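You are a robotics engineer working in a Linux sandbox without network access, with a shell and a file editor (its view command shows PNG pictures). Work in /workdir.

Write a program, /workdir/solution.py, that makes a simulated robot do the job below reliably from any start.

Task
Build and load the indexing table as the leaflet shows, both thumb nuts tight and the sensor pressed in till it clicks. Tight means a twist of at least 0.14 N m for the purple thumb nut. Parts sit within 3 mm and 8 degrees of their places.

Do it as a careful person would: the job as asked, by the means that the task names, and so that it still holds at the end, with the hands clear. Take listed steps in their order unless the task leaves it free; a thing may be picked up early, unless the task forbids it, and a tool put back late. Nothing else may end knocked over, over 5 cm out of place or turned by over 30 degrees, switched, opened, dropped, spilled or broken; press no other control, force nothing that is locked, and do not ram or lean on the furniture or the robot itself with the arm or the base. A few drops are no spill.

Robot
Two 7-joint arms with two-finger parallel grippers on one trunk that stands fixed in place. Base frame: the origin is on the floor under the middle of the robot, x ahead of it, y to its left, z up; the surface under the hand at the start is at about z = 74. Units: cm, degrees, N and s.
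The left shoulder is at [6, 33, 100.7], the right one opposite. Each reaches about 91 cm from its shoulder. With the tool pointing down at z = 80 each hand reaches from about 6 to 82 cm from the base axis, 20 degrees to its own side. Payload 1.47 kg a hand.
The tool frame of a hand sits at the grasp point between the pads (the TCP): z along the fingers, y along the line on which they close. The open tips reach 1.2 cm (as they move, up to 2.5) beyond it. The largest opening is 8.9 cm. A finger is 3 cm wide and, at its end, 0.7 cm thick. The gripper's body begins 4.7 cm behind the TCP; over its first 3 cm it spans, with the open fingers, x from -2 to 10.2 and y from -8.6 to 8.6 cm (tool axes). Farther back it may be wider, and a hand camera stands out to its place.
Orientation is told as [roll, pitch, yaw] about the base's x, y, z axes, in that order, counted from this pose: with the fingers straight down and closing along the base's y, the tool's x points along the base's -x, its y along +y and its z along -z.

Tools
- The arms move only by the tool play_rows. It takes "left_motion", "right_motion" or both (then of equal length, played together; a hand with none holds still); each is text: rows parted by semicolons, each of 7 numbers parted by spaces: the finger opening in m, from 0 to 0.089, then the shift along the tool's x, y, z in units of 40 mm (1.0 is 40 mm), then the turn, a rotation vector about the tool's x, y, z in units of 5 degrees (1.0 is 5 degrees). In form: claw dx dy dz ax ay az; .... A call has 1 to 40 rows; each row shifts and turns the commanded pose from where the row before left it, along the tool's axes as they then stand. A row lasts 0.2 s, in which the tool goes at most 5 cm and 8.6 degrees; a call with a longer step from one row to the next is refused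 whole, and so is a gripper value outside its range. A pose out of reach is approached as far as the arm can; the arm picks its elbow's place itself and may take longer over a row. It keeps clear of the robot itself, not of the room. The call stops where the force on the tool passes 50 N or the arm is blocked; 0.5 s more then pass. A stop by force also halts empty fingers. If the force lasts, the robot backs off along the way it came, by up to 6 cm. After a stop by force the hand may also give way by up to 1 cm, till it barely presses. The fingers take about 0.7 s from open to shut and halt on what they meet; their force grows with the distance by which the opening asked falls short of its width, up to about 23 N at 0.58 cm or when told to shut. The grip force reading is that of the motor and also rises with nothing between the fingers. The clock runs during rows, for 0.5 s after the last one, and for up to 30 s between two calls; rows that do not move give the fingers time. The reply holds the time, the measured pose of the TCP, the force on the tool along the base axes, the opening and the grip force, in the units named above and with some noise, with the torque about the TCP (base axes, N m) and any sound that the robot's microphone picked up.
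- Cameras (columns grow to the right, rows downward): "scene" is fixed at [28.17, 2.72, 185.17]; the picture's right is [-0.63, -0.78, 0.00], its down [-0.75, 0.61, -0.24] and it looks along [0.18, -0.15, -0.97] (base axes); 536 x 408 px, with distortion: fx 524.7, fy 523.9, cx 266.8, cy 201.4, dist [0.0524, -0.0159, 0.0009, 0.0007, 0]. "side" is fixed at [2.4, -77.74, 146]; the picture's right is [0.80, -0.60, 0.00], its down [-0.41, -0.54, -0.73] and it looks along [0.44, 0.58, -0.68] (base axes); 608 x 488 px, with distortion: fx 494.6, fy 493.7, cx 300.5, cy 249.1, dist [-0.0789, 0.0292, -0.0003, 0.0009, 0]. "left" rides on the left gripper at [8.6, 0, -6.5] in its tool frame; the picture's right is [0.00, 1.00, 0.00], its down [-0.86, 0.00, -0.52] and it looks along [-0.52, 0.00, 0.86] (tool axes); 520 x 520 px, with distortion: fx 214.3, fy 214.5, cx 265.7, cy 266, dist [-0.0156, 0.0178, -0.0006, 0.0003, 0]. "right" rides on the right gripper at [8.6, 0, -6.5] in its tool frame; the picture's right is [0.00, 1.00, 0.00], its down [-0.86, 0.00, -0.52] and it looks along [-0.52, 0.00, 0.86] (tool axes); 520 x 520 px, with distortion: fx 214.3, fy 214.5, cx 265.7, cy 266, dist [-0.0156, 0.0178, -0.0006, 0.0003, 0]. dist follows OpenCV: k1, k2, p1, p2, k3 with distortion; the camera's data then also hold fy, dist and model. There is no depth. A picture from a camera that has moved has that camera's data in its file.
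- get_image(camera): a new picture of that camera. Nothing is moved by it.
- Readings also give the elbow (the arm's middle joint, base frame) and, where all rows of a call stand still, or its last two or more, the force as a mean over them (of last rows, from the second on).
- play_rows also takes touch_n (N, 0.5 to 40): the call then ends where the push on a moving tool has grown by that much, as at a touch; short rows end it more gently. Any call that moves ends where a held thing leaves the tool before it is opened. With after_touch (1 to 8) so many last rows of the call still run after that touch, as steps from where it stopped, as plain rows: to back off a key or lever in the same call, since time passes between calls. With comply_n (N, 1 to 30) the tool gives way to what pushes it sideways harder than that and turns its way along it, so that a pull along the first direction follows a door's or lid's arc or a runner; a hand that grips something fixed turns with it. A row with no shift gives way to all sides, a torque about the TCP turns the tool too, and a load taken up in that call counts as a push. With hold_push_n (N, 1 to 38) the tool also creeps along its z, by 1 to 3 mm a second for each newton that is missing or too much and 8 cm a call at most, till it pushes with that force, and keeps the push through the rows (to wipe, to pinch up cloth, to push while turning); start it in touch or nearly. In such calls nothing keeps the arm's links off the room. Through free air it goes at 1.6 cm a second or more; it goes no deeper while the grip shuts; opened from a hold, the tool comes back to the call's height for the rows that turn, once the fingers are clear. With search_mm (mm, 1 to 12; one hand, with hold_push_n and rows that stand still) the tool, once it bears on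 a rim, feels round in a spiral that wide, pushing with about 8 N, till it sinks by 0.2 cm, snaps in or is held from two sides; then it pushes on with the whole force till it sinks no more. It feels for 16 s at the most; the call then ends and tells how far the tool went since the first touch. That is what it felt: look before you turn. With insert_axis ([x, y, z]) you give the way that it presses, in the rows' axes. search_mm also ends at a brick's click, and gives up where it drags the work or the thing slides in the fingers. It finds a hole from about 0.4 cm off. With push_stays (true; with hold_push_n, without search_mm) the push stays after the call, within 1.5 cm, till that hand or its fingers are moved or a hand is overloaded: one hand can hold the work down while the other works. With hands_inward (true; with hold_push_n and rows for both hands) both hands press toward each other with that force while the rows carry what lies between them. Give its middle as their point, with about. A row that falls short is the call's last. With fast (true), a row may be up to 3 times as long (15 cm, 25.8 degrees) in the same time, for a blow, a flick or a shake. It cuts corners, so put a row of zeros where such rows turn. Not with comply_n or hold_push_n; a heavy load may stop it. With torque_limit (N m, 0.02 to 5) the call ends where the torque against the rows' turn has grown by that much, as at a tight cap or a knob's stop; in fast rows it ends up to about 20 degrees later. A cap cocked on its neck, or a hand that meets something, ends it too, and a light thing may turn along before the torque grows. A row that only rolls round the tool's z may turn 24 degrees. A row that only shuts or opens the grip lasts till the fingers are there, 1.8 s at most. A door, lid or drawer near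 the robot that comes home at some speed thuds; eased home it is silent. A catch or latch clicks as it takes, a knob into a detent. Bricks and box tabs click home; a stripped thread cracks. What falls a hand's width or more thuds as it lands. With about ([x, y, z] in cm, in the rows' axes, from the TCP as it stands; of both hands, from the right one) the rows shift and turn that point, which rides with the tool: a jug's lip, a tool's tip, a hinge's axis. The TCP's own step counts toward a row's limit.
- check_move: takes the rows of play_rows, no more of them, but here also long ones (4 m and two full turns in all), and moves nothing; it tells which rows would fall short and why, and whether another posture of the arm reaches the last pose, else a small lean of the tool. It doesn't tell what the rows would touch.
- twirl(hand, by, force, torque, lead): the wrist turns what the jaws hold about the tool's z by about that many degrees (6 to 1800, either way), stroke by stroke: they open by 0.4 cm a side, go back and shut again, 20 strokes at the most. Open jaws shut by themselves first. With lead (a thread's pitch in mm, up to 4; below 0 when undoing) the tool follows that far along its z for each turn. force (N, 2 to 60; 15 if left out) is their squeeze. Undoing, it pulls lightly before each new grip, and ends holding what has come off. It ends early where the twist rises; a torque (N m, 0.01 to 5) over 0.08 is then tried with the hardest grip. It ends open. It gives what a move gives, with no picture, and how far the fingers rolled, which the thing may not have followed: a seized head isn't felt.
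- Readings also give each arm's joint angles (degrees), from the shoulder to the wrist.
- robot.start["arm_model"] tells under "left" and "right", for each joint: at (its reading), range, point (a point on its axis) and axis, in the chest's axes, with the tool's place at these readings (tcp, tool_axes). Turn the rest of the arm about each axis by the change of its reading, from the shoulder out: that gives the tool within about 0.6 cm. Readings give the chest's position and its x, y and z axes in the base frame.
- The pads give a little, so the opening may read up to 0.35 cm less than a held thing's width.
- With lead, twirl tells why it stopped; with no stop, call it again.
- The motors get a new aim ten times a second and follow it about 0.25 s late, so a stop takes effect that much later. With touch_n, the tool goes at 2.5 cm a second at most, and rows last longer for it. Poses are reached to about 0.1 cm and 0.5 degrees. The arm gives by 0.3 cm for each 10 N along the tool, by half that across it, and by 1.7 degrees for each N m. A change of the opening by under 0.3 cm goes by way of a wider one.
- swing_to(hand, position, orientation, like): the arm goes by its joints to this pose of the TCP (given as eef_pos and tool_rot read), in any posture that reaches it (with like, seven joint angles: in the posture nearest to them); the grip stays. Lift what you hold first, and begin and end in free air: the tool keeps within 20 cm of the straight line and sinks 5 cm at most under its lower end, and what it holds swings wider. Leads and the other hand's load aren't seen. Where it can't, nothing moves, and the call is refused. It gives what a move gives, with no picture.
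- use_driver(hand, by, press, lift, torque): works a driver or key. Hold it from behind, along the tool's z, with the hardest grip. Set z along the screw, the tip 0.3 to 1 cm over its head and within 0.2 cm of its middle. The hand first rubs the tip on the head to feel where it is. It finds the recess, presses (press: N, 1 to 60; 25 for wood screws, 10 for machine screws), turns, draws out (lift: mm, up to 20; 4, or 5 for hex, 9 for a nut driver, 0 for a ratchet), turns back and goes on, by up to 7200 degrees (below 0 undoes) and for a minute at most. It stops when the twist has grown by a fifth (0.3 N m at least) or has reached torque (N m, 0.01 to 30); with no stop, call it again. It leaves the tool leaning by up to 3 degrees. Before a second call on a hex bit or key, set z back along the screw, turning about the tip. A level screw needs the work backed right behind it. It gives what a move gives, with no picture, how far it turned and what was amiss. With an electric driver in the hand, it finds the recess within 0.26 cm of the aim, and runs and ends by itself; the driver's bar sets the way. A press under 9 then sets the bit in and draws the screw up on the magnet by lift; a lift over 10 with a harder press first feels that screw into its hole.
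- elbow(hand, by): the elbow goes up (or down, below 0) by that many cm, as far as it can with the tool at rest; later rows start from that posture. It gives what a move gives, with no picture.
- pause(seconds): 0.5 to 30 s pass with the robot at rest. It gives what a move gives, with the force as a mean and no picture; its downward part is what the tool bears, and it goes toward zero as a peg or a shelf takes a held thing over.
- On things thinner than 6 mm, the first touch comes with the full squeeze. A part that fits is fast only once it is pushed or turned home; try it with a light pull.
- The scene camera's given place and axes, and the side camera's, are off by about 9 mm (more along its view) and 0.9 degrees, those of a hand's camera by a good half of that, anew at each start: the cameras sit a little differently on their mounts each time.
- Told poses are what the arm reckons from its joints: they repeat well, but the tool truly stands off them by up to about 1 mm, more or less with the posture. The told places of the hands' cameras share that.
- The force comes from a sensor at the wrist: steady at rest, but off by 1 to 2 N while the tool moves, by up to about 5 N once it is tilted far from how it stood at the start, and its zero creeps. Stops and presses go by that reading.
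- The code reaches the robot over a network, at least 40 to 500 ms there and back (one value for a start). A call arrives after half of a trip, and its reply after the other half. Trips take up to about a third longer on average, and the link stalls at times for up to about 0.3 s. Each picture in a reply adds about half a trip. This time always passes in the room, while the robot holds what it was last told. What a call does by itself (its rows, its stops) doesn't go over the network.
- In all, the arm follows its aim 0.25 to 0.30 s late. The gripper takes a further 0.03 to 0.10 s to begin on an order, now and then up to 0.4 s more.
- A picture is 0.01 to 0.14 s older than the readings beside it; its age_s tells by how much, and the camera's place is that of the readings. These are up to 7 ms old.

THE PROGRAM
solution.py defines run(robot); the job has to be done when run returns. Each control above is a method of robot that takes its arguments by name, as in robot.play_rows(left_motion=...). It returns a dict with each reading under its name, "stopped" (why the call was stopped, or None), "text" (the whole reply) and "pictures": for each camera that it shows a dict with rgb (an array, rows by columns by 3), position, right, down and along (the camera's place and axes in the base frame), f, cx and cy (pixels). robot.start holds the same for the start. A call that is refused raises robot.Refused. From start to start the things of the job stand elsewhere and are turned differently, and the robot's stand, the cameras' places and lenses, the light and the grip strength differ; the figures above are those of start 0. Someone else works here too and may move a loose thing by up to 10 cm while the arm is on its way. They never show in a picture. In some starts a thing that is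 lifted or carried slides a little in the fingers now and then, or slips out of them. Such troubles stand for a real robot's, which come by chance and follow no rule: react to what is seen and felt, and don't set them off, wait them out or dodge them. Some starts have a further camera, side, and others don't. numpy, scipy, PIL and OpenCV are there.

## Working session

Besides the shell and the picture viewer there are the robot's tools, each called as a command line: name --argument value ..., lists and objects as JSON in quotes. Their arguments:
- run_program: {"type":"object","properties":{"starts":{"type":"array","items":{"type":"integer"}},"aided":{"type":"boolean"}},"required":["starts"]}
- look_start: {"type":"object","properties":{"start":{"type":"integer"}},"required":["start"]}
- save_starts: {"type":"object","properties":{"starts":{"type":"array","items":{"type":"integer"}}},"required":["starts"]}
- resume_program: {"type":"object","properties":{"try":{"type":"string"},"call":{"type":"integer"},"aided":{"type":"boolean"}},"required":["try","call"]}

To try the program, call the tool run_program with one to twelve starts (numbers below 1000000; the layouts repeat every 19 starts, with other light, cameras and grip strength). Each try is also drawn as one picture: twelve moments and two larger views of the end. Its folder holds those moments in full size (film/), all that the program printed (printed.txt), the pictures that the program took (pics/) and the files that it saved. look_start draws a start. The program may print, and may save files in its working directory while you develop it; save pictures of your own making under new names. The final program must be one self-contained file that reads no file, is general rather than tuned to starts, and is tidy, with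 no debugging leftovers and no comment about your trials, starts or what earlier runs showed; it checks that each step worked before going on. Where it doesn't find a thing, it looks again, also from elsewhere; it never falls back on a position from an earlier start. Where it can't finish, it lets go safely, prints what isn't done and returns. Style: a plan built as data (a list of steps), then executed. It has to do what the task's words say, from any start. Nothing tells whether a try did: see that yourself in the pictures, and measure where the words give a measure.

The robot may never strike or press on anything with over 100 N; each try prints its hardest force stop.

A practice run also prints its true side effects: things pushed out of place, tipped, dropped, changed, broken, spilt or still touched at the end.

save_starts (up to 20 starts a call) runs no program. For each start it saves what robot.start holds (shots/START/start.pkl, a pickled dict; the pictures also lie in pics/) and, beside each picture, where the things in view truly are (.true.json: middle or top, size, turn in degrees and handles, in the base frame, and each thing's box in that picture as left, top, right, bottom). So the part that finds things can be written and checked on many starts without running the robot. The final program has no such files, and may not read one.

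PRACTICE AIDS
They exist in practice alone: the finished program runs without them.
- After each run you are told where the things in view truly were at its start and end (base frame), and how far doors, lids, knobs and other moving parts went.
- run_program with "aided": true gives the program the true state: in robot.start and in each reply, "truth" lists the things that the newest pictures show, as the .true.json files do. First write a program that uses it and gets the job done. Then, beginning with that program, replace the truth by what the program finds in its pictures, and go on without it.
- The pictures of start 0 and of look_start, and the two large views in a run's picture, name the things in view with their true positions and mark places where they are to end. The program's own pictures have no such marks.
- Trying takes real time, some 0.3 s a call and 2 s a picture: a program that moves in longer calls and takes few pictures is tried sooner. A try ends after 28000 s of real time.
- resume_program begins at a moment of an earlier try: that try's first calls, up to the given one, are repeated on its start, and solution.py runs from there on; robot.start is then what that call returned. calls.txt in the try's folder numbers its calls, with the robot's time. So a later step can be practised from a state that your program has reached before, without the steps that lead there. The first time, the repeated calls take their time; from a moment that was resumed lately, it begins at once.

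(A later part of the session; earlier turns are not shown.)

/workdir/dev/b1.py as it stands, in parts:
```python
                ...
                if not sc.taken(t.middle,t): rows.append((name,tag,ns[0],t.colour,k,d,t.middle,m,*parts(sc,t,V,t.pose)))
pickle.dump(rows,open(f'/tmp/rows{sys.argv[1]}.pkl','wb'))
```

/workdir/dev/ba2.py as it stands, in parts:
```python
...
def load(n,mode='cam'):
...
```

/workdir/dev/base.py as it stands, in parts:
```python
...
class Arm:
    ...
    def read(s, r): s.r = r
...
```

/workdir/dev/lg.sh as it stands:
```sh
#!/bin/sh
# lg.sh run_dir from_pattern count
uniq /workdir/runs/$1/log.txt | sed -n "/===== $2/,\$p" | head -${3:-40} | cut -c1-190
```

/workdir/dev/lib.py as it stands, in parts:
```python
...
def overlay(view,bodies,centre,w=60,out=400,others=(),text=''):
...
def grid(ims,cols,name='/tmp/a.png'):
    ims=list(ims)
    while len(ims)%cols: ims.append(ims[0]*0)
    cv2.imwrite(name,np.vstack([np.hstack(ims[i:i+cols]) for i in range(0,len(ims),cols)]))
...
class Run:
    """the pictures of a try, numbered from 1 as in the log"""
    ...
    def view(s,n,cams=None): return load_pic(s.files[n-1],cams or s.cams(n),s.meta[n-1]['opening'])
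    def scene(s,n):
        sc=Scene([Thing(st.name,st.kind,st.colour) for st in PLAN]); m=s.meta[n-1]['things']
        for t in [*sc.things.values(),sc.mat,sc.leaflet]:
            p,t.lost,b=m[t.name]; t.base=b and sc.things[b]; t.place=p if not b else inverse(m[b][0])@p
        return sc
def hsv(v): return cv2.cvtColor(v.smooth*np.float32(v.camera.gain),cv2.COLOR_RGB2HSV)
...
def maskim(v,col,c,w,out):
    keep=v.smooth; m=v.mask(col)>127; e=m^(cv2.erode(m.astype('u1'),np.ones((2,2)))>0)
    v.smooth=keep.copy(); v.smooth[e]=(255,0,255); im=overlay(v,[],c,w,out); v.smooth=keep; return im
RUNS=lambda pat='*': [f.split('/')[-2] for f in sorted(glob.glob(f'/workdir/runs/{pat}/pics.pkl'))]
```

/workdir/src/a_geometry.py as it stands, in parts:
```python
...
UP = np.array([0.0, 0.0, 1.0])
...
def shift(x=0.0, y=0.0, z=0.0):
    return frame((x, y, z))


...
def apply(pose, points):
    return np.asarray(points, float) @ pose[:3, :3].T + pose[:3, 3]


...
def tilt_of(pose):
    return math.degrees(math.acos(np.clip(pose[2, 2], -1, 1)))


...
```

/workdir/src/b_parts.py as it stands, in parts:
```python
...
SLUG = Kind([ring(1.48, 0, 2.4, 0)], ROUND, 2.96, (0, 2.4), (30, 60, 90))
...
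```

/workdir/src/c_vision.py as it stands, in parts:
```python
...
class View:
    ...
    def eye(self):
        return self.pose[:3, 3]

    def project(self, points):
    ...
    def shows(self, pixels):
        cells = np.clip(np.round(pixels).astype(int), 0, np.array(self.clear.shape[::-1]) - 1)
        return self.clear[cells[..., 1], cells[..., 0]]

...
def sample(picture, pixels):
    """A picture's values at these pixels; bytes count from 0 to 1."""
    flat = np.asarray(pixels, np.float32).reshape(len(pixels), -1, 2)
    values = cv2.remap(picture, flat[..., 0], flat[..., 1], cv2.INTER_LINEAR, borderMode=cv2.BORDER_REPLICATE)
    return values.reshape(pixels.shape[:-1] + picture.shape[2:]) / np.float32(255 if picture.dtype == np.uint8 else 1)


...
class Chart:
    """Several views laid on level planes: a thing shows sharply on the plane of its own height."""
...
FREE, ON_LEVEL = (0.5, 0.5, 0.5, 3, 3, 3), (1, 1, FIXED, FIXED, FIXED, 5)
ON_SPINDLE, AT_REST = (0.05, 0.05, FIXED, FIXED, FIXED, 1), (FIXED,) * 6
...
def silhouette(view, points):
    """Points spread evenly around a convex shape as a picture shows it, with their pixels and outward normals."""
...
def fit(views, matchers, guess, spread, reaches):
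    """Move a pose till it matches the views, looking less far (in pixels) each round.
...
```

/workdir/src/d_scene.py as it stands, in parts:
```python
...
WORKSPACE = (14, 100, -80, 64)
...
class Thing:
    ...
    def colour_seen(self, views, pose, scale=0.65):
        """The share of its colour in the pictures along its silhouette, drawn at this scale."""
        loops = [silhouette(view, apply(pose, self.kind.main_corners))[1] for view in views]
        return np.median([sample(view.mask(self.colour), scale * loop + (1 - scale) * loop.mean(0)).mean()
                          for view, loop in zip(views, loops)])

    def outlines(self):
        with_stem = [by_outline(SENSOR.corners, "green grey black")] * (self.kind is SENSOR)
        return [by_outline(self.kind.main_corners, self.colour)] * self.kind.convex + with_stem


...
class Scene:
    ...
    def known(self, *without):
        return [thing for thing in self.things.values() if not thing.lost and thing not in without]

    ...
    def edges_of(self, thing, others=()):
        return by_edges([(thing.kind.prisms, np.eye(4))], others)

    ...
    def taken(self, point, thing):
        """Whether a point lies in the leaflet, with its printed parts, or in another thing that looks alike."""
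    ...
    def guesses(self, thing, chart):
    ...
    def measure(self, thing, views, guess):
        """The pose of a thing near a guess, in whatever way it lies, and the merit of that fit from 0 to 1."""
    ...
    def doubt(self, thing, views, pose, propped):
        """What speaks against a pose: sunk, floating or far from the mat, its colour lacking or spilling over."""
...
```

run_program --starts '[21,28,32,37,46,52,53,55,44]'

```text
start 21: the program ran to its end; ended at 1459 s after 471 calls; force stops 0; side effects: none; picture: runs/019_start21/film.png
truly, at the start (base frame, cm): spindle plate middle [47.3, -16.4, 80.2], turned -90.0 degrees; brass bush middle [61.6, -24.4, 74.8], turned 55.0 degrees; brass bush middle [62.0, -4.3, 74.8], turned 102.0 degrees; orange drive wheel middle [51.7, 11.3, 77.4], turned 91.0 degrees; white star wheel middle [35.5, 20.5, 77.3], turned -147.0 degrees; round table plate middle [56.3, -52.8, 76.5], turned 140.0 degrees; blue nest cup middle [46.5, -39.4, 76.3], turned 101.0 degrees; blue nest cup middle [58.4, -30.7, 76.3], turned 164.0 degrees; blue nest cup middle [40.6, -52.0, 76.3], turned -147.0 degrees; blue nest cup middle [39.0, -40.4, 76.3], turned -77.0 degrees; red test slug middle [29.4, -42.6, 76.4], turned 103.0 degrees; black test slug middle [40.3, -58.9, 75.2], turned -51.0 degrees; yellow test slug middle [35.1, -6.5, 76.4], turned 131.0 degrees; purple thumb nut middle [31.6, -12.8, 75.9], turned -78.0 degrees; purple thumb nut middle [28.2, -18.5, 75.9], turned -80.0 degrees; green-headed sensor middle [57.1, -40.7, 79.8], turned -171.0 degrees
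truly, at the end (base frame, cm): spindle plate middle [47.3, -16.4, 80.2], turned -90.0 degrees; brass bush middle [47.3, -14.0, 77.2], turned -172.0 degrees; brass bush middle [47.2, -22.5, 77.2], turned -72.0 degrees; orange drive wheel middle [47.3, -23.5, 80.2], turned -90.0 degrees; white star wheel middle [47.3, -14.0, 80.1], turned 0.0 degrees; round table plate middle [47.3, -14.0, 82.7], turned 1.0 degrees; blue nest cup middle [43.1, -14.1, 82.6], turned 40.0 degrees; blue nest cup middle [47.4, -18.2, 82.6], turned -69.0 degrees; blue nest cup middle [47.2, -9.8, 82.6], turned 33.0 degrees; blue nest cup middle [51.5, -14.0, 82.6], turned 180.0 degrees; red test slug middle [47.2, -9.8, 83.8], turned 132.0 degrees; black test slug middle [43.2, -14.1, 83.8], turned -50.0 degrees; yellow test slug middle [51.5, -14.0, 83.8], turned 8.0 degrees; purple thumb nut middle [47.3, -14.0, 84.8], turned -129.0 degrees; purple thumb nut middle [47.3, -22.5, 83.3], turned -122.0 degrees; green-headed sensor middle [47.4, -5.3, 81.0], turned -91.0 degrees
The indexing table is built and loaded.
147 pictures 1466 s [star wheel: the star wheel has moved]

start 28: the program ran to its end; ended at 1497 s after 447 calls; force stops 0; side effects: none; picture: runs/019_start28/film.png
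truly, at the start (base frame, cm): spindle plate middle [42.3, -16.4, 80.2], turned -90.0 degrees; brass bush middle [45.0, 7.7, 76.0], turned -170.0 degrees; brass bush middle [25.6, -9.7, 76.0], turned -175.0 degrees; orange drive wheel middle [50.6, 18.7, 77.4], turned -164.0 degrees; white star wheel middle [34.8, 15.5, 77.3], turned -45.0 degrees; round table plate middle [47.9, -54.6, 76.5], turned 33.0 degrees; blue nest cup middle [54.1, -32.1, 76.3], turned 20.0 degrees; blue nest cup middle [32.0, -58.3, 75.5], turned -80.0 degrees; blue nest cup middle [44.9, -34.1, 76.3], turned -146.0 degrees; blue nest cup middle [30.1, -19.4, 76.3], turned 119.0 degrees; red test slug middle [44.4, -41.7, 76.4], turned -161.0 degrees; black test slug middle [22.9, -21.3, 76.4], turned -98.0 degrees; yellow test slug middle [32.9, -42.5, 76.4], turned 159.0 degrees; purple thumb nut middle [30.2, -8.2, 75.9], turned -163.0 degrees; purple thumb nut middle [51.5, 6.4, 75.9], turned 147.0 degrees; green-headed sensor middle [56.4, -5.8, 78.6], turned -28.0 degrees
truly, at the end (base frame, cm): spindle plate middle [42.3, -16.4, 80.2], turned -90.0 degrees; brass bush middle [42.3, -13.9, 77.2], turned 69.0 degrees; brass bush middle [42.4, -22.5, 77.2], turned 111.0 degrees; orange drive wheel middle [42.3, -23.6, 80.2], turned -90.0 degrees; white star wheel middle [42.4, -14.0, 80.1], turned -90.0 degrees; round table plate middle [42.4, -14.0, 82.7], turned -90.0 degrees; blue nest cup middle [42.4, -18.1, 82.6], turned 79.0 degrees; blue nest cup middle [42.4, -9.8, 82.6], turned -49.0 degrees; blue nest cup middle [38.2, -14.0, 82.6], turned -15.0 degrees; blue nest cup middle [46.6, -13.9, 82.6], turned 84.0 degrees; red test slug middle [42.4, -9.8, 83.8], turned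 43.0 degrees; black test slug middle [22.9, -21.3, 76.4], turned -98.0 degrees; yellow test slug middle [32.9, -42.5, 76.4], turned 159.0 degrees; purple thumb nut middle [42.3, -14.0, 84.8], turned -154.0 degrees; purple thumb nut middle [42.3, -22.5, 83.3], turned 9.0 degrees; green-headed sensor middle [56.4, -5.8, 78.6], turned -28.0 degrees
Stopped: the black slug was not found. Not done: black slug, yellow slug, sensor.
143 pictures 1523 s

start 32: the program ran to its end; ended at 1434 s after 455 calls; force stops 0; side effects: none; picture: runs/019_start32/film.png
truly, at the start (base frame, cm): spindle plate middle [47.8, -2.1, 80.2], turned -91.0 degrees; brass bush middle [58.5, 16.8, 76.0], turned -117.0 degrees; brass bush middle [58.6, -4.6, 76.0], turned 148.0 degrees; orange drive wheel middle [53.7, 26.2, 77.4], turned -100.0 degrees; white star wheel middle [33.3, 29.6, 77.3], turned 100.0 degrees; round table plate middle [55.2, -35.4, 76.5], turned 102.0 degrees; blue nest cup middle [36.5, -20.6, 76.3], turned -57.0 degrees; blue nest cup middle [32.1, -40.9, 76.3], turned 52.0 degrees; blue nest cup middle [39.0, -40.4, 76.3], turned 118.0 degrees; blue nest cup middle [61.0, -16.3, 75.5], turned 162.0 degrees; red test slug middle [54.5, -18.9, 76.4], turned 20.0 degrees; black test slug middle [28.9, -27.8, 76.4], turned -178.0 degrees; yellow test slug middle [32.2, 11.9, 76.4], turned 74.0 degrees; purple thumb nut middle [47.1, 15.8, 75.9], turned 80.0 degrees; purple thumb nut middle [33.5, 0.0, 75.9], turned 29.0 degrees; green-headed sensor middle [32.4, 4.8, 79.8], turned -116.0 degrees
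truly, at the end (base frame, cm): spindle plate middle [47.8, -2.1, 80.2], turned -91.0 degrees; brass bush middle [47.7, -8.3, 77.2], turned -143.0 degrees; brass bush middle [47.9, 0.3, 77.2], turned 179.0 degrees; orange drive wheel middle [47.6, -9.3, 80.2], turned -91.0 degrees; white star wheel middle [47.9, 0.3, 80.1], turned -92.0 degrees; round table plate middle [47.9, 0.3, 82.7], turned 179.0 degrees; blue nest cup middle [47.8, -3.9, 82.6], turned 76.0 degrees; blue nest cup middle [52.0, 0.2, 82.6], turned 110.0 degrees; blue nest cup middle [47.9, 4.5, 82.6], turned 111.0 degrees; blue nest cup middle [43.6, 0.4, 82.6], turned 4.0 degrees; red test slug middle [47.9, 4.6, 83.8], turned 178.0 degrees; black test slug middle [43.6, 0.4, 83.8], turned 37.0 degrees; yellow test slug middle [52.0, 0.3, 83.8], turned -45.0 degrees; purple thumb nut middle [47.9, 0.3, 84.8], turned 15.0 degrees; purple thumb nut middle [47.7, -8.2, 83.3], turned 66.0 degrees; green-headed sensor middle [48.2, 9.0, 81.0], turned -91.0 degrees
The indexing table is built and loaded.
140 pictures 1454 s

start 37: the program ran to its end; ended at 1466 s after 464 calls; force stops 0; side effects: none; picture: runs/019_start37/film.png
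truly, at the start (base frame, cm): spindle plate middle [46.0, -4.7, 80.2], turned -10.0 degrees; brass bush middle [62.8, -7.8, 76.0], turned -95.0 degrees; brass bush middle [67.7, 19.7, 74.8], turned -22.0 degrees; orange drive wheel middle [60.6, 30.4, 77.4], turned 153.0 degrees; white star wheel middle [38.4, 24.0, 77.3], turned 128.0 degrees; round table plate middle [56.3, -39.7, 76.5], turned -90.0 degrees; blue nest cup middle [38.4, -22.0, 76.3], turned -33.0 degrees; blue nest cup middle [38.1, -46.8, 76.3], turned 1.0 degrees; blue nest cup middle [46.7, -23.7, 76.3], turned -1.0 degrees; blue nest cup middle [55.4, -18.1, 76.3], turned 81.0 degrees; red test slug middle [42.1, -34.3, 76.4], turned -149.0 degrees; black test slug middle [66.0, -24.6, 75.2], turned -111.0 degrees; yellow test slug middle [34.1, 11.6, 76.4], turned 135.0 degrees; purple thumb nut middle [56.9, 19.7, 75.9], turned -59.0 degrees; purple thumb nut middle [54.7, 13.1, 75.9], turned 161.0 degrees; green-headed sensor middle [32.8, -37.2, 79.8], turned 4.0 degrees
truly, at the end (base frame, cm): spindle plate middle [46.0, -4.7, 80.2], turned -10.0 degrees; brass bush middle [43.6, -4.2, 77.2], turned -7.0 degrees; brass bush middle [52.0, -5.7, 77.2], turned -130.0 degrees; orange drive wheel middle [53.1, -5.8, 80.2], turned -9.0 degrees; white star wheel middle [43.7, -4.2, 80.1], turned -100.0 degrees; round table plate middle [43.7, -4.2, 82.7], turned -100.0 degrees; blue nest cup middle [43.0, -8.3, 82.6], turned -33.0 degrees; blue nest cup middle [39.6, -3.4, 82.6], turned 143.0 degrees; blue nest cup middle [44.4, -0.1, 82.6], turned -57.0 degrees; blue nest cup middle [47.8, -4.9, 82.6], turned 142.0 degrees; red test slug middle [39.7, -3.4, 83.8], turned 111.0 degrees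; black test slug middle [43.0, -8.3, 83.8], turned -124.0 degrees; yellow test slug middle [44.4, 0.0, 83.8], turned 102.0 degrees; purple thumb nut middle [52.0, -5.7, 83.3], turned 18.0 degrees; purple thumb nut middle [43.7, -4.3, 84.8], turned -176.0 degrees; green-headed sensor middle [38.0, 14.0, 79.8], turned 59.0 degrees
Stopped: the right arm has no free way. Not done: sensor.
The right hand could not withdraw: the right arm has no free way.
142 pictures 1513 s [sensor: the sensor has swung in the fingers] [sensor: the right arm has no free way] [sensor: the right arm has no free way] [sensor: the right arm has no free way] [sensor: the right arm has no free way] [sensor: the right arm has no free way] [sensor: the right arm has no free way] [sensor: the right arm has no free way] [sensor: the right arm has no free way] [sensor: the right arm has no free way]

start 46: the program ran to its end; ended at 1677 s after 495 calls; force stops 0; side effects: none; picture: runs/019_start46/film.png
truly, at the start (base frame, cm): spindle plate middle [46.2, -5.9, 80.2], turned 174.0 degrees; brass bush middle [67.0, -2.5, 74.8], turned 179.0 degrees; brass bush middle [33.2, 9.6, 76.0], turned 61.0 degrees; orange drive wheel middle [59.5, 24.4, 77.4], turned 53.0 degrees; white star wheel middle [39.7, 32.2, 77.3], turned -7.0 degrees; round table plate middle [65.6, -38.3, 76.3], turned 40.0 degrees; blue nest cup middle [64.2, -26.0, 76.3], turned -91.0 degrees; blue nest cup middle [35.8, -48.2, 75.6], turned -171.0 degrees; blue nest cup middle [47.4, -43.3, 76.3], turned -118.0 degrees; blue nest cup middle [46.3, -25.0, 76.3], turned 177.0 degrees; red test slug middle [34.8, -31.6, 76.4], turned 140.0 degrees; black test slug middle [49.3, -32.5,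 76.4], turned 73.0 degrees; yellow test slug middle [55.2, 9.5, 76.4], turned 149.0 degrees; purple thumb nut middle [49.2, 30.1, 75.9], turned -128.0 degrees; purple thumb nut middle [42.9, 7.0, 75.9], turned 164.0 degrees; green-headed sensor middle [38.2, -24.1, 79.8], turned 86.0 degrees
truly, at the end (base frame, cm): spindle plate middle [46.2, -5.9, 80.2], turned 174.0 degrees; brass bush middle [40.1, -5.3, 77.2], turned -174.0 degrees; brass bush middle [48.6, -6.2, 77.2], turned -41.0 degrees; orange drive wheel middle [39.1, -5.2, 80.2], turned 173.0 degrees; white star wheel middle [48.6, -6.2, 80.1], turned 83.0 degrees; round table plate middle [48.5, -6.2, 82.7], turned 83.0 degrees; blue nest cup middle [49.0, -2.0, 82.6], turned 74.0 degrees; blue nest cup middle [48.0, -10.4, 82.6], turned -9.0 degrees; blue nest cup middle [52.8, -6.7, 82.6], turned 155.0 degrees; blue nest cup middle [44.3, -5.7, 82.6], turned 173.0 degrees; red test slug middle [52.8, -6.7, 83.8], turned -78.0 degrees; black test slug middle [49.0, -1.9, 83.8], turned 5.0 degrees; yellow test slug middle [48.0, -10.5, 83.8], turned -66.0 degrees; purple thumb nut middle [40.1, -5.3, 83.3], turned 55.0 degrees; purple thumb nut middle [48.6, -6.2, 84.8], turned -170.0 degrees; green-headed sensor middle [57.2, -7.2, 81.0], turned 174.0 degrees
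The indexing table is built and loaded.
154 pictures 1568 s [table plate: a part slipped out of the fingers] [cup by the drive wheel: a part slipped out of the fingers] [red slug: a part slipped out of the fingers]

start 52: the program ran to its end; ended at 1653 s after 508 calls; force stops 0; side effects: none; picture: runs/019_start52/film.png
truly, at the start (base frame, cm): spindle plate middle [52.2, -13.2, 80.2], turned -89.0 degrees; brass bush middle [66.2, -16.4, 75.0], turned 93.0 degrees; brass bush middle [40.0, -7.4, 76.0], turned -94.0 degrees; orange drive wheel middle [58.8, 25.0, 77.4], turned 177.0 degrees; white star wheel middle [43.1, 18.7, 77.3], turned -54.0 degrees; round table plate middle [65.1, -45.0, 76.5], turned -97.0 degrees; blue nest cup middle [53.9, -51.7, 76.3], turned 176.0 degrees; blue nest cup middle [36.7, -40.5, 76.3], turned -179.0 degrees; blue nest cup middle [36.0, -19.7, 76.3], turned 86.0 degrees; blue nest cup middle [34.2, -12.1, 76.3], turned -122.0 degrees; red test slug middle [36.5, -50.8, 76.4], turned 29.0 degrees; black test slug middle [37.8, -34.5, 76.4], turned -9.0 degrees; yellow test slug middle [35.1, -26.3, 76.4], turned -148.0 degrees; purple thumb nut middle [41.0, -17.8, 75.9], turned -150.0 degrees; purple thumb nut middle [63.4, -9.2, 75.9], turned 137.0 degrees; green-headed sensor middle [67.8, -2.2, 78.2], turned 93.0 degrees
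truly, at the end (base frame, cm): spindle plate middle [52.2, -13.2, 80.2], turned -89.0 degrees; brass bush middle [52.3, -19.4, 77.2], turned 68.0 degrees; brass bush middle [52.2, -10.8, 77.2], turned 137.0 degrees; orange drive wheel middle [52.3, -20.4, 80.2], turned -90.0 degrees; white star wheel middle [52.2, -10.8, 80.1], turned -89.0 degrees; round table plate middle [52.2, -10.8, 82.7], turned -90.0 degrees; blue nest cup middle [56.4, -10.8, 82.6], turned -68.0 degrees; blue nest cup middle [52.1, -6.6, 82.6], turned 161.0 degrees; blue nest cup middle [48.0, -10.8, 82.6], turned -32.0 degrees; blue nest cup middle [52.2, -15.0, 82.6], turned 180.0 degrees; red test slug middle [52.1, -6.5, 83.8], turned 33.0 degrees; black test slug middle [48.0, -10.8, 83.8], turned -90.0 degrees; yellow test slug middle [56.5, -10.7, 83.8], turned 104.0 degrees; purple thumb nut middle [52.2, -10.8, 84.8], turned -173.0 degrees; purple thumb nut middle [52.3, -19.3, 83.3], turned 17.0 degrees; green-headed sensor middle [52.2, -2.1, 81.0], turned -89.0 degrees
The indexing table is built and loaded.
158 pictures 1674 s [table plate: a part slipped out of the fingers]

start 53: the program ran to its end; ended at 1725 s after 555 calls; force stops 0; side effects: none; picture: runs/019_start53/film.png
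truly, at the start (base frame, cm): spindle plate middle [42.6, -5.7, 80.2], turned -89.0 degrees; brass bush middle [24.5, 15.7, 76.0], turned -125.0 degrees; brass bush middle [36.9, 18.1, 76.0], turned -68.0 degrees; orange drive wheel middle [43.8, 29.8, 77.4], turned 167.0 degrees; white star wheel middle [26.2, 23.6, 77.3], turned -179.0 degrees; round table plate middle [51.1, -30.1, 76.5], turned -9.0 degrees; blue nest cup middle [30.2, -33.8, 76.3], turned 129.0 degrees; blue nest cup middle [25.8, -24.7, 76.3], turned 52.0 degrees; blue nest cup middle [25.9, -46.0, 76.3], turned 120.0 degrees; blue nest cup middle [30.5, -10.9, 76.3], turned -177.0 degrees; red test slug middle [49.8, -41.3, 76.4], turned 96.0 degrees; black test slug middle [23.7, -0.8, 76.4], turned 4.0 degrees; yellow test slug middle [32.0, -45.1, 76.4], turned -23.0 degrees; purple thumb nut middle [30.9, -19.0, 75.9], turned 136.0 degrees; purple thumb nut middle [55.6, 11.3, 75.2], turned 91.0 degrees; green-headed sensor middle [53.2, 3.7, 79.8], turned 7.0 degrees
truly, at the end (base frame, cm): spindle plate middle [42.6, -5.7, 80.2], turned -89.0 degrees; brass bush middle [42.5, -3.3, 77.2], turned -139.0 degrees; brass bush middle [42.6, -11.9, 77.2], turned 27.0 degrees; orange drive wheel middle [42.7, -12.9, 80.2], turned -89.0 degrees; white star wheel middle [42.5, -3.3, 80.1], turned -88.0 degrees; round table plate middle [42.5, -3.3, 82.7], turned 91.0 degrees; blue nest cup middle [38.3, -3.3, 82.6], turned -145.0 degrees; blue nest cup middle [42.6, -7.4, 82.6], turned -17.0 degrees; blue nest cup middle [42.5, 0.9, 82.6], turned 6.0 degrees; blue nest cup middle [46.7, -3.1, 82.6], turned -161.0 degrees; red test slug middle [42.5, 0.9, 83.8], turned -58.0 degrees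; black test slug middle [38.2, -3.3, 83.8], turned -153.0 degrees; yellow test slug middle [46.7, -3.1, 83.8], turned -116.0 degrees; purple thumb nut middle [42.5, -3.3, 84.8], turned 136.0 degrees; purple thumb nut middle [42.6, -11.8, 83.3], turned 19.0 degrees; green-headed sensor middle [42.5, 5.4, 81.0], turned -89.0 degrees
The indexing table is built and loaded.
163 pictures 1661 s [bush on the short spindle: the fingers met something at the bush on the short spindle] [bush on the short spindle: a part slipped out of the fingers]

start 55: the program ran to its end; ended at 1419 s after 452 calls; force stops 0; side effects: none; picture: runs/019_start55/film.png
truly, at the start (base frame, cm): spindle plate middle [46.9, 1.4, 80.2], turned -90.0 degrees; brass bush middle [34.9, -0.3, 76.0], turned -161.0 degrees; brass bush middle [29.8, 1.2, 76.0], turned -143.0 degrees; orange drive wheel middle [55.0, 28.7, 77.4], turned 12.0 degrees; white star wheel middle [33.6, 35.9, 77.3], turned 30.0 degrees; round table plate middle [57.7, -35.6, 76.5], turned 60.0 degrees; blue nest cup middle [56.7, -20.5, 76.3], turned 163.0 degrees; blue nest cup middle [37.4, -38.8, 76.3], turned 64.0 degrees; blue nest cup middle [31.9, -8.8, 76.3], turned -110.0 degrees; blue nest cup middle [36.4, -20.1, 76.3], turned -157.0 degrees; red test slug middle [27.6, -30.5, 76.4], turned -81.0 degrees; black test slug middle [46.7, -21.6, 76.4], turned -151.0 degrees; yellow test slug middle [60.5, -14.5, 75.7], turned 123.0 degrees; purple thumb nut middle [31.4, 7.8, 75.9], turned -61.0 degrees; purple thumb nut middle [28.8, 25.0, 75.9], turned 36.0 degrees; green-headed sensor middle [45.0, -43.8, 75.1], turned -138.0 degrees
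truly, at the end (base frame, cm): spindle plate middle [46.9, 1.5, 80.2], turned -90.0 degrees; brass bush middle [46.9, 3.8, 77.2], turned -139.0 degrees; brass bush middle [46.9, -4.6, 77.2], turned -109.0 degrees; orange drive wheel middle [46.9, -5.7, 80.2], turned -89.0 degrees; white star wheel middle [46.9, 3.9, 80.1], turned 91.0 degrees; round table plate middle [46.9, 3.9, 82.7], turned 90.0 degrees; blue nest cup middle [46.9, -0.3, 82.6], turned -93.0 degrees; blue nest cup middle [46.9, 8.1, 82.6], turned -71.0 degrees; blue nest cup middle [42.7, 3.9, 82.6], turned 139.0 degrees; blue nest cup middle [51.1, 4.0, 82.6], turned -43.0 degrees; red test slug middle [46.9, 8.1, 83.8], turned 44.0 degrees; black test slug middle [42.7, 3.9, 83.8], turned -120.0 degrees; yellow test slug middle [51.1, 4.0, 83.8], turned 6.0 degrees; purple thumb nut middle [46.8, 3.9, 84.8], turned 87.0 degrees; purple thumb nut middle [46.9, -4.6, 83.3], turned 14.0 degrees; green-headed sensor middle [47.0, 12.6, 81.0], turned -90.0 degrees
The indexing table is built and loaded.
141 pictures 1503 s

start 44: the program ran to its end; ended at 1637 s after 515 calls; force stops 0; side effects: none; picture: runs/019_start44/film.png
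truly, at the start (base frame, cm): spindle plate middle [42.5, -16.1, 80.2], turned -90.0 degrees; brass bush middle [53.8, -4.3, 76.0], turned -147.0 degrees; brass bush middle [54.4, -28.1, 76.0], turned -9.0 degrees; orange drive wheel middle [56.8, 15.1, 77.0], turned 85.0 degrees; white star wheel middle [32.2, 20.7, 77.3], turned -78.0 degrees; round table plate middle [44.3, -43.5, 76.5], turned -154.0 degrees; blue nest cup middle [26.4, -20.4, 76.3], turned -83.0 degrees; blue nest cup middle [33.9, -55.7, 76.3], turned 122.0 degrees; blue nest cup middle [30.2, -30.1, 76.3], turned 120.0 degrees; blue nest cup middle [26.7, -58.9, 75.1], turned 61.0 degrees; red test slug middle [29.5, -48.0, 76.4], turned 73.0 degrees; black test slug middle [23.3, -40.8, 76.4], turned -18.0 degrees; yellow test slug middle [30.8, 3.4, 76.4], turned -13.0 degrees; purple thumb nut middle [56.0, -17.2, 75.3], turned 74.0 degrees; purple thumb nut middle [31.6, -13.6, 75.9], turned -174.0 degrees; green-headed sensor middle [31.8, -19.6, 79.8], turned -177.0 degrees
truly, at the end (base frame, cm): spindle plate middle [42.5, -16.1, 80.2], turned -90.0 degrees; brass bush middle [42.5, -22.2, 77.2], turned 83.0 degrees; brass bush middle [42.5, -13.7, 77.2], turned 173.0 degrees; orange drive wheel middle [42.5, -23.2, 80.2], turned -90.0 degrees; white star wheel middle [42.5, -13.7, 80.1], turned -180.0 degrees; round table plate middle [42.5, -13.7, 82.7], turned -89.0 degrees; blue nest cup middle [42.6, -18.0, 82.6], turned 7.0 degrees; blue nest cup middle [42.5, -9.5, 82.6], turned 149.0 degrees; blue nest cup middle [46.7, -13.7, 82.6], turned 155.0 degrees; blue nest cup middle [38.3, -13.7, 82.6], turned -33.0 degrees; red test slug middle [42.5, -9.5, 83.8], turned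 75.0 degrees; black test slug middle [38.4, -13.7, 83.8], turned 52.0 degrees; yellow test slug middle [46.7, -13.7, 83.8], turned -141.0 degrees; purple thumb nut middle [42.5, -22.2, 83.3], turned -74.0 degrees; purple thumb nut middle [42.5, -13.7, 84.8], turned -179.0 degrees; green-headed sensor middle [42.6, -5.0, 81.0], turned -90.0 degrees
The indexing table is built and loaded.
156 pictures 1602 s [table plate: the table plate has moved]
```

```bash
cd /workdir; grep "find black" runs/019_start28/log.txt | cut -c1-150 | head -8; dev/lg.sh 019_start28 "black slug" 14;  dev/lg.sh 019_start37 "sensor" 24; cd dev; cat > v2.py <<'E'
from lib import *
r=Run(sys.argv[1]); c=np.array(eval(sys.argv[2])); col=sys.argv[3]; a=[];b=[]
for n in map(int,sys.argv[4:]):
    v=r.view(n); a.append(overlay(v,[],c,70,260,text=str(n))); b.append(maskim(v,col,c,70,260))
grid(a+b,len(a))
E
python - <<'E'
from lib import *
r=Run('019_start28'); c=np.array([22.9,-21.3,76.4])
for n in range(1,len(r.meta)+1):
    v=r.view(n)
    if v.shows(v.project(c)) and np.linalg.norm(v.eye-c)<32 and r.meta[n-1]['tag'] in('look_at','overview'): print(n,round(np.linalg.norm(v.eye-c)),end='; ')
E
```

```text
[86 p14] find black slug [0.26, -0.04, 0.08, -0.94, -1.0] NO 3.65
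[121 p17] find black slug [-0.36, -1.88, -1.74, 0.05, 0.36, -0.23] NO 1.82
[183 p25] find black slug [0.16, -0.32, -1.25, -0.11, -1.19, -0.37] NO 1.29
[244 p32] find black slug [-1.38, -1.23, -1.35, 0.41, -1.81, -0.37] NO 1.94
[324 p42] find black slug [-1.14, -0.07, -0.83, -0.45, -0.12, -0.39] NO 1.18
[408 p50] find black slug [-0.75, -1.69, -0.37, -1.26, 0.0, -0.46] NO 1.26
[473 p57] find black slug [0.16, 0.02, 0.08, -0.11, -1.23, -1.22] NO 1.48
[705 p68] find black slug [-1.38, 0.08, -0.22, 0.15, -1.6, -0.29] NO 1.61
[1291 p113] ===== black slug 1368
[1303 p116] find black slug [-0.29, -0.26, 0.25, -0.28, 0.21, -0.29] NO 1.33
[1317 p119] find black slug [0.25, 0.08, 0.15, -1.28, -0.95, -0.44] NO 1.66
[1335 p122] find black slug [0.44, -1.27, 0.25, -0.47, 0.13, 0.41] [ 22.9  -21.27  76.4 ] 0.0 170.82 1.59
[1358 p125] find black slug [0.16, 0.14, -0.35, -0.42, 0.04, 0.0, 0.24] NO 1.64
[1378 p128] find black slug [0.1, -1.55, -0.58, 0.31, 0.09, -1.41] NO 1.41
[1402 p131] find black slug [0.4, -0.04, -0.22, 0.32, -1.13, 0.03] NO 1.58
[1424 p134] find black slug [-1.84, 0.14, -0.01, -0.9, -0.92, -0.55] NO 1.5
[1448 p137] find black slug [-1.64, -2.22, -1.37, -0.43, -1.62, -1.63] NO 1.34
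[1467 p140] find black slug [-0.81, -1.16, -0.35, -0.08, -0.94, -1.53] NO 1.1
[1488 p143] find black slug [0.14, -1.63, -0.87, -1.14, 0.17, -0.41] NO 1.25
[1302 p128] ===== sensor 1349
[1317 p131] find sensor [0.72] [ 32.88 -37.39  83.  ] 0.0 3.88 1.2
[1317 p131] move sensor right final 1.39 pitch 15 leans 15 15 gaps 0.9 0.9 lift -0.0 held [ 1.24 -0.    7.65] 5.87
[1332 p132] last look [-0.07 -0.02  0.  ] 0.72 0.97
[1338 p133] gripped 3.01 [ 0.13 -0.04  0.02] [-0.2  -0.05  0.05] 0.58
[1353 p134] load [0.   0.   0.17] [-0.04 -0.06 -0.02] 0.39
[1353 p134]  swung [ 1.65 -0.31  0.11] [ -1.34 -12.74   0.13] 0.78
[1353 p134] plate [0.03 0.09 0.  ] -9.23 0.47
[1353 p134]   drive wheel -0.1 0.0
[1353 p134]   table plate -0.63 0.5
[1353 p134] TROUBLE the sensor has swung in the fingers [ 14.2   6.4  25.8 125.4  10.   59.1  43.6]
[1397 p137] find sensor [-0.16, 0.66] [30.97 14.01 76.28] 90.14 178.89 1.42
[1413 p140] find sensor [0.69] [30.97 13.97 76.42] 89.8 -177.83 0.7
[1413 p140] move sensor right RELAY 12.6 pitch 60 leans 30 60 gaps 0.9 0.9 lift -0.0 held [-4.16 -0.    4.82] 5.54
[1426 p141] last look [-0.05 -0.08 -0.  ] 0.68 1.0
[1433 p142] gripped 3.01 [-0.01  0.04 -0.02] [-0.18  0.04  0.1 ] 0.51
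[1464 p142] TROUBLE the right arm has no free way [ 169.7  -55.7 -101.4  144.7   29.   -55.9  -67.1]
[1466 p142] TROUBLE the right arm has no free way [ 169.4  -55.2 -100.9  144.8   29.5  -55.6  -67.1]
23 20; 24 31; 55 24; 56 32; 57 25; 85 26; 86 24; 87 22; 94 26; 114 29; 116 32; 118 32; 119 28; 120 26; 123 23; 124 25; 125 22; 
```

```bash
cd /workdir/dev && python v2.py 019_start28 "(22.9,-21.3,76.4)" black 23 55 120 123 124 125; python - <<'E'
from lib import *
r=Run('019_start28'); pose=shift(22.9,-21.3,75.2)
for n in (120,123):
    vs=[r.view(n+k) for k in range(3)]; sc=r.scene(n); t=sc.things['black slug']
    print(fit(vs,[sc.edges_of(t)],pose,ON_LEVEL,(3,2,2))[1],fit(vs,t.outlines(),pose,AT_REST,(3,))[1],t.colour_seen(vs,pose),t.colour_seen(vs,pose,1.35),[t.colour_seen([v],pose,1.35) for v in vs],sc.doubt(t,vs,pose,False))
    for v in vs:
        h=hsv(v); loop=silhouette(v,apply(pose,SLUG.corners))[1]
        for s in (.65,1.4):
            p=sample(h,s*loop+(1-s)*loop.mean(0)); print('   ',s,np.percentile(p,[10,50,90],axis=0).T.ravel(),v.camera.gain)
E
```

```text
0.8405367713092744 0.4317837604294559 0.999183 0.2973856 [np.float32(0.2973856), np.float32(0.16928105), np.float32(0.62671566)] 0.19564705
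    0.65 [128.17 154.32 165.34   0.03   0.04   0.06  39.77  40.9   43.7 ] [0.97 0.97 1.  ]
    1.4 [ 41.04  85.17 171.78   0.07   0.3    0.38  72.56 109.55 132.35] [0.97 0.97 1.  ]
    0.65 [ 42.24 161.05 178.91   0.04   0.12   0.39  20.69  31.79  60.9 ] [0.97 0.97 1.  ]
    1.4 [ 40.72  91.62 171.35   0.07   0.29   0.35  84.2  106.84 167.75] [0.97 0.97 1.  ]
    0.65 [ 94.8  160.36 172.91   0.05   0.14   0.26  15.34  23.72  47.87] [0.97 0.97 1.  ]
    1.4 [ 43.32 130.11 172.14   0.05   0.2    0.34  13.31  70.88 120.52] [0.97 0.97 1.  ]
0.7136624816162577 0.3248920700166439 1.0 0.58668303 [np.float32(0.592402), np.float32(0.58668303), np.float32(0.15645425)] 0.45601472
    0.65 [ 83.13 111.37 136.5    0.03   0.04   0.13  21.66  34.71  40.57] [0.88 0.92 0.97]
    1.4 [ 40.57  69.61 165.57   0.09   0.26   0.36   9.57  54.23  93.07] [0.88 0.92 0.97]
    0.65 [ 70.68 147.99 169.35   0.04   0.05   0.21  16.13  45.81  51.81] [0.88 0.92 0.97]
    1.4 [ 39.48  69.52 165.64   0.07   0.23   0.36  12.38  60.67 115.02] [0.88 0.92 0.97]
    0.65 [39.16 73.47 87.24  0.06  0.08  0.41 24.78 26.76 28.43] [0.88 0.92 0.97]
    1.4 [ 38.93  97.27 167.62   0.15   0.34   0.4   43.    59.35  95.51] [0.88 0.92 0.97]
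```

View /tmp/a.png

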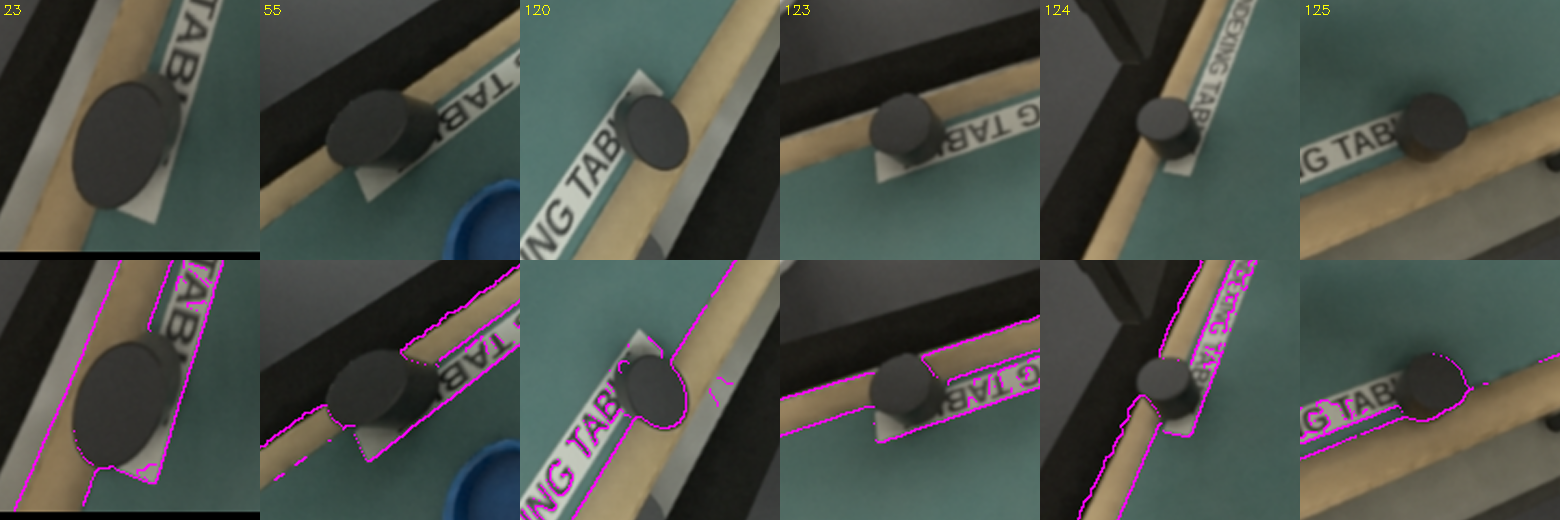

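```bash
cd /workdir/dev && cat > t6.py <<'E'
from lib import *
rows=[]
for name in RUNS('01[789]*')[int(sys.argv[1])::2]:
    r=Run(name)
    takes=[i for i,m in enumerate(r.meta) if m['tag']=='take' and m['step']=='black slug']
    if name=='019_start28': true,end=np.array([22.9,-21.3,76.4]),len(r.meta)
    elif takes: true,end=r.scene(takes[0]+1).things['black slug'].middle,takes[0]
    else: continue
    groups=[list(range(1,15))]; i=14
    while i<end:
        if r.meta[i]['tag']=='look_at': groups.append([i+1,i+2,i+3]); i+=3
        else: i+=1
    for g in groups:
        cams=r.cams(max(g[-1],16)); vs=[r.view(n,cams) for n in g]; sc=r.scene(max(g[-1],15)); t=sc.things['black slug']; t.lost=True
        if len(g)>3: chart=Chart(vs,WORKSPACE)
        else:
            c=np.mean([v.eye+v.pose[:3,2]*(76-v.eye[2])/v.pose[2,2]*.6 for v in vs],0); chart=Chart(vs,np.repeat(c[:2],2)+23*np.array([-1,1,-1,1]))
        seen=sum(v.shows(v.project(true)) and np.linalg.norm(v.eye-true)<32 for v in vs); hit=False
        for k,guess in enumerate(islice(sc.guesses(t,chart),8)):
            pose,merit=sc.measure(t,vs,guess); mid=apply(pose,1.2*UP)
            w=sorted([v for v in vs if v.shows(v.project(mid))],key=lambda v:np.linalg.norm(v.eye-mid))[:4]
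            if len(w)<2 or sc.taken(mid,t): continue
            ok=np.linalg.norm(mid-true)<1; hit|=ok
            ins,sp=t.colour_seen(w,pose),[t.colour_seen([v],pose,1.35) for v in w]
            near=[o.body for o in sc.known(t) if np.linalg.norm(o.middle-mid)<o.kind.radius+4.5]
            geo=sc.doubt(t,w,pose,bool(near))-.9*max(np.median(sp)-.08,0)
            rows.append((name[-2:],g[-1],k,ok,merit,fit(w,[sc.edges_of(t,near)],pose,AT_REST,(2,))[1],fit(w,t.outlines(),pose,AT_REST,(3,))[1],ins,np.median(sp),min(sp),geo,tilt_of(pose),*mid))
        if seen>=3 and not hit: print('no candidate',name,g[-1],seen)
pickle.dump(rows,open(f'/tmp/rows{sys.argv[1]}.pkl','wb'))
E
(timeout 570 python t6.py 0 > /tmp/o0 & timeout 570 python t6.py 1 > /tmp/o1; wait; cat /tmp/o0 /tmp/o1); cat > t7.py <<'E'
import pickle,numpy as np
rows=sum((pickle.load(open(f'/tmp/rows{i}.pkl','rb')) for i in (0,1)),[])
f=lambda r:f"{r[0]} p{r[1]} k{r[2]} merit {r[4]:.2f} edge {r[5]:.2f} outl {r[6]:.2f} in {r[7]:.2f} spill {r[8]:.2f}/{r[9]:.2f} geo {r[10]:.2f} tilt {r[11]:.0f} at {r[12]:.0f},{r[13]:.0f},{r[14]:.1f}"
T=[r for r in rows if r[3]];F=[r for r in rows if not r[3]]
print(len(T),len(F),np.bincount([r[2] for r in T]))
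for r in sorted(T,key=lambda r:r[4])[:16]: print('T',f(r))
print('edge-geo true',np.percentile([r[5]-r[10] for r in T],[0,5,25,50]))
for r in sorted(F,key=lambda r:-(r[5]-r[10]))[:16]: print('F',f(r))
E
python t7.py
```

```text
no candidate 019_start28 125 3
561 1346 [ 81 179   8   3   5   4   4   1   0   0   0   0   0   0   0  15   0   0
   6   0   6   6   6   6   0   0   6  12   0   6   6   0   0   0   6   0
   0   0   0   0   0   0   0   0   6   0   0   0   6   0   0   0   6   0
   3   0   6   0   0   3   6   3   1   3   6   0   2   0   6   0   3   0
   9   3   3   1   6   0   3   3   0   0   3   3   0   0   3   3   0   3
   0   0   0   0   6   0   0   3   3   0   0   3   3   3   0   3   0   0
   0   0   3   3   3   0   0   0   0   0   0   6   3   0   0   0   0   0
   6   3   0   0   0   0   0   3   3   0   3   0   3   0   0   6   0   3
   0   0   0   0   0   2   0   3   0   0   0   0   0   0   0   3   0   0
   0   0   0   0   3   0   0   0   0   0   0   6   0   0   0   0   0   0
   0   3]Traceback (most recent call last):
  File "/workdir/dev/t7.py", line 6, in <module>
    for r in sorted(T,key=lambda r:r[4])[:16]: print('T',f(r))
                                                         ~^^^
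  File "/workdir/dev/t7.py", line 3, in <lambda>
    f=lambda r:f"{r[0]} p{r[1]} k{r[2]} merit {r[4]:.2f} edge {r[5]:.2f} outl {r[6]:.2f} in {r[7]:.2f} spill {r[8]:.2f}/{r[9]:.2f} geo {r[10]:.2f} tilt {r[11]:.0f} at {r[12]:.0f},{r[13]:.0f},{r[14]:.1f}"
                                                                              ^^^^^^^^^^
TypeError: unsupported format string passed to numpy.ndarray.__format__
```

```bash
cd /workdir/dev && rm -f /tmp/rows*.pkl && python - <<'E'
s=open('t6.py').read()
s=s.replace("; hit=False\n","; hit=False\n        if seen<2 and g[-1]%4: continue\n")
s=s.replace("\npickle.dump(rows","\n    print('done',name,flush=True); pickle.dump(rows")
open('t6.py','w').write(s)
E
export OMP_NUM_THREADS=1 OPENBLAS_NUM_THREADS=1; (timeout 560 python t6.py 0 > /tmp/o0 & timeout 560 python t6.py 1 > /tmp/o1; wait; cat /tmp/o0 /tmp/o1 | tr '\n' ';'); python t7.py
```

```text
done 017_start20;done 017_start25;done 017_start38;done 018_start27;done 018_start34;done 018_start36;done 018_start48;done 019_start21;done 019_start32;done 019_start44;done 019_start52;done 019_start55;done 017_start22;done 017_start31;done 018_start23;done 018_start33;done 018_start35;done 018_start43;done 018_start49;no candidate 019_start28 125 3;done 019_start28;done 019_start37;done 019_start46;done 019_start53;158 1180 [121   9   6   3   5   7   4   3]
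T 53 p14 k0 merit 0.07 edge 0.45 outl 0.35 in 0.98 spill 0.45/0.38 geo 0.00 tilt 57 at 23,-0,75.7
T 34 p14 k0 merit 0.13 edge 0.78 outl 0.29 in 1.00 spill 0.53/0.46 geo 0.00 tilt 0 at 24,-1,76.4
T 28 p25 k1 merit 0.16 edge 0.67 outl 0.28 in 1.00 spill 0.44/0.38 geo 0.00 tilt 0 at 23,-21,76.4
T 28 p57 k0 merit 0.16 edge 0.69 outl 0.43 in 1.00 spill 0.52/0.13 geo 0.00 tilt 0 at 23,-21,76.4
T 28 p116 k1 merit 0.21 edge 0.52 outl 0.44 in 1.00 spill 0.38/0.34 geo 0.00 tilt 61 at 24,-21,76.2
T 28 p119 k0 merit 0.25 edge 0.80 outl 0.43 in 1.00 spill 0.49/0.13 geo 0.00 tilt 0 at 23,-21,76.4
T 34 p57 k0 merit 0.26 edge 0.85 outl 0.37 in 1.00 spill 0.48/0.45 geo 0.00 tilt 0 at 24,-1,76.4
T 53 p28 k0 merit 0.27 edge 0.88 outl 0.41 in 1.00 spill 0.49/0.37 geo 0.00 tilt 0 at 24,-1,76.4
T 53 p28 k2 merit 0.27 edge 0.88 outl 0.41 in 1.00 spill 0.49/0.36 geo 0.00 tilt 0 at 24,-1,76.4
T 28 p87 k0 merit 0.29 edge 0.66 outl 0.38 in 1.00 spill 0.35/0.10 geo 0.00 tilt 0 at 23,-21,76.4
T 34 p78 k0 merit 0.29 edge 0.80 outl 0.38 in 0.99 spill 0.41/0.35 geo 0.00 tilt 0 at 24,-1,76.4
T 27 p105 k5 merit 0.30 edge 0.25 outl 0.33 in 0.92 spill 0.01/0.00 geo 0.00 tilt 58 at 50,-33,77.1
T 53 p38 k0 merit 0.32 edge 0.87 outl 0.38 in 1.00 spill 0.41/0.09 geo 0.00 tilt 0 at 24,-1,76.4
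T 53 p38 k4 merit 0.33 edge 0.87 outl 0.38 in 1.00 spill 0.41/0.09 geo 0.00 tilt 0 at 24,-1,76.4
T 53 p87 k0 merit 0.33 edge 0.80 outl 0.42 in 0.98 spill 0.38/0.32 geo 0.00 tilt 0 at 24,-1,76.4
T 34 p24 k0 merit 0.36 edge 0.64 outl 0.50 in 0.98 spill 0.32/0.17 geo 0.00 tilt 0 at 24,-1,76.4
edge-geo true [0.25471285 0.62813919 0.71510676 0.78417291]
F 28 p25 k4 merit 0.09 edge 0.82 outl 0.30 in 1.00 spill 0.62/0.45 geo 0.00 tilt 30 at 49,-4,75.8
F 25 p32 k0 merit 0.55 edge 0.79 outl 0.53 in 0.70 spill 0.20/0.14 geo 0.00 tilt 33 at 32,21,76.9
F 35 p139 k3 merit 0.50 edge 0.78 outl 0.43 in 0.73 spill 0.19/0.11 geo 0.00 tilt 1 at 49,-11,80.2
F 25 p32 k3 merit 0.54 edge 0.78 outl 0.52 in 0.71 spill 0.20/0.14 geo 0.00 tilt 34 at 32,21,77.0
F 37 p24 k0 merit 0.58 edge 0.78 outl 0.62 in 0.81 spill 0.22/0.18 geo 0.00 tilt 58 at 38,24,76.8
F 28 p25 k0 merit 0.56 edge 0.77 outl 0.53 in 0.79 spill 0.17/0.12 geo 0.00 tilt 30 at 35,16,77.0
F 55 p32 k2 merit 0.56 edge 0.76 outl 0.44 in 0.67 spill 0.13/0.12 geo 0.01 tilt 34 at 33,36,76.9
F 22 p100 k1 merit 0.56 edge 0.70 outl 0.58 in 0.99 spill 0.18/0.17 geo 0.00 tilt 52 at 85,-23,76.8
F 34 p39 k7 merit 0.15 edge 0.67 outl 0.26 in 1.00 spill 0.43/0.30 geo 0.00 tilt 88 at 42,5,77.2
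F 44 p60 k4 merit 0.27 edge 0.66 outl 0.40 in 0.87 spill 0.37/0.22 geo 0.00 tilt 88 at 36,-28,75.4
F 43 p64 k7 merit 0.05 edge 0.63 outl 0.28 in 0.85 spill 0.52/0.33 geo 0.00 tilt 86 at 53,-12,75.3
F 31 p80 k1 merit 0.26 edge 0.62 outl 0.33 in 0.67 spill 0.33/0.28 geo 0.01 tilt 28 at 44,-12,79.4
F 21 p116 k2 merit -0.55 edge 0.60 outl 0.43 in 0.90 spill 0.24/0.21 geo 0.00 tilt 88 at 52,-43,82.0
F 27 p32 k1 merit 0.43 edge 0.60 outl 0.29 in 0.69 spill 0.11/0.10 geo 0.01 tilt 54 at 40,32,76.4
F 55 p40 k0 merit 0.34 edge 0.59 outl 0.33 in 0.78 spill 0.23/0.20 geo 0.00 tilt 57 at 33,36,76.1
F 46 p109 k3 merit 0.34 edge 0.59 outl 0.17 in 0.94 spill 0.12/0.00 geo 0.00 tilt 3 at 38,-24,76.9
```

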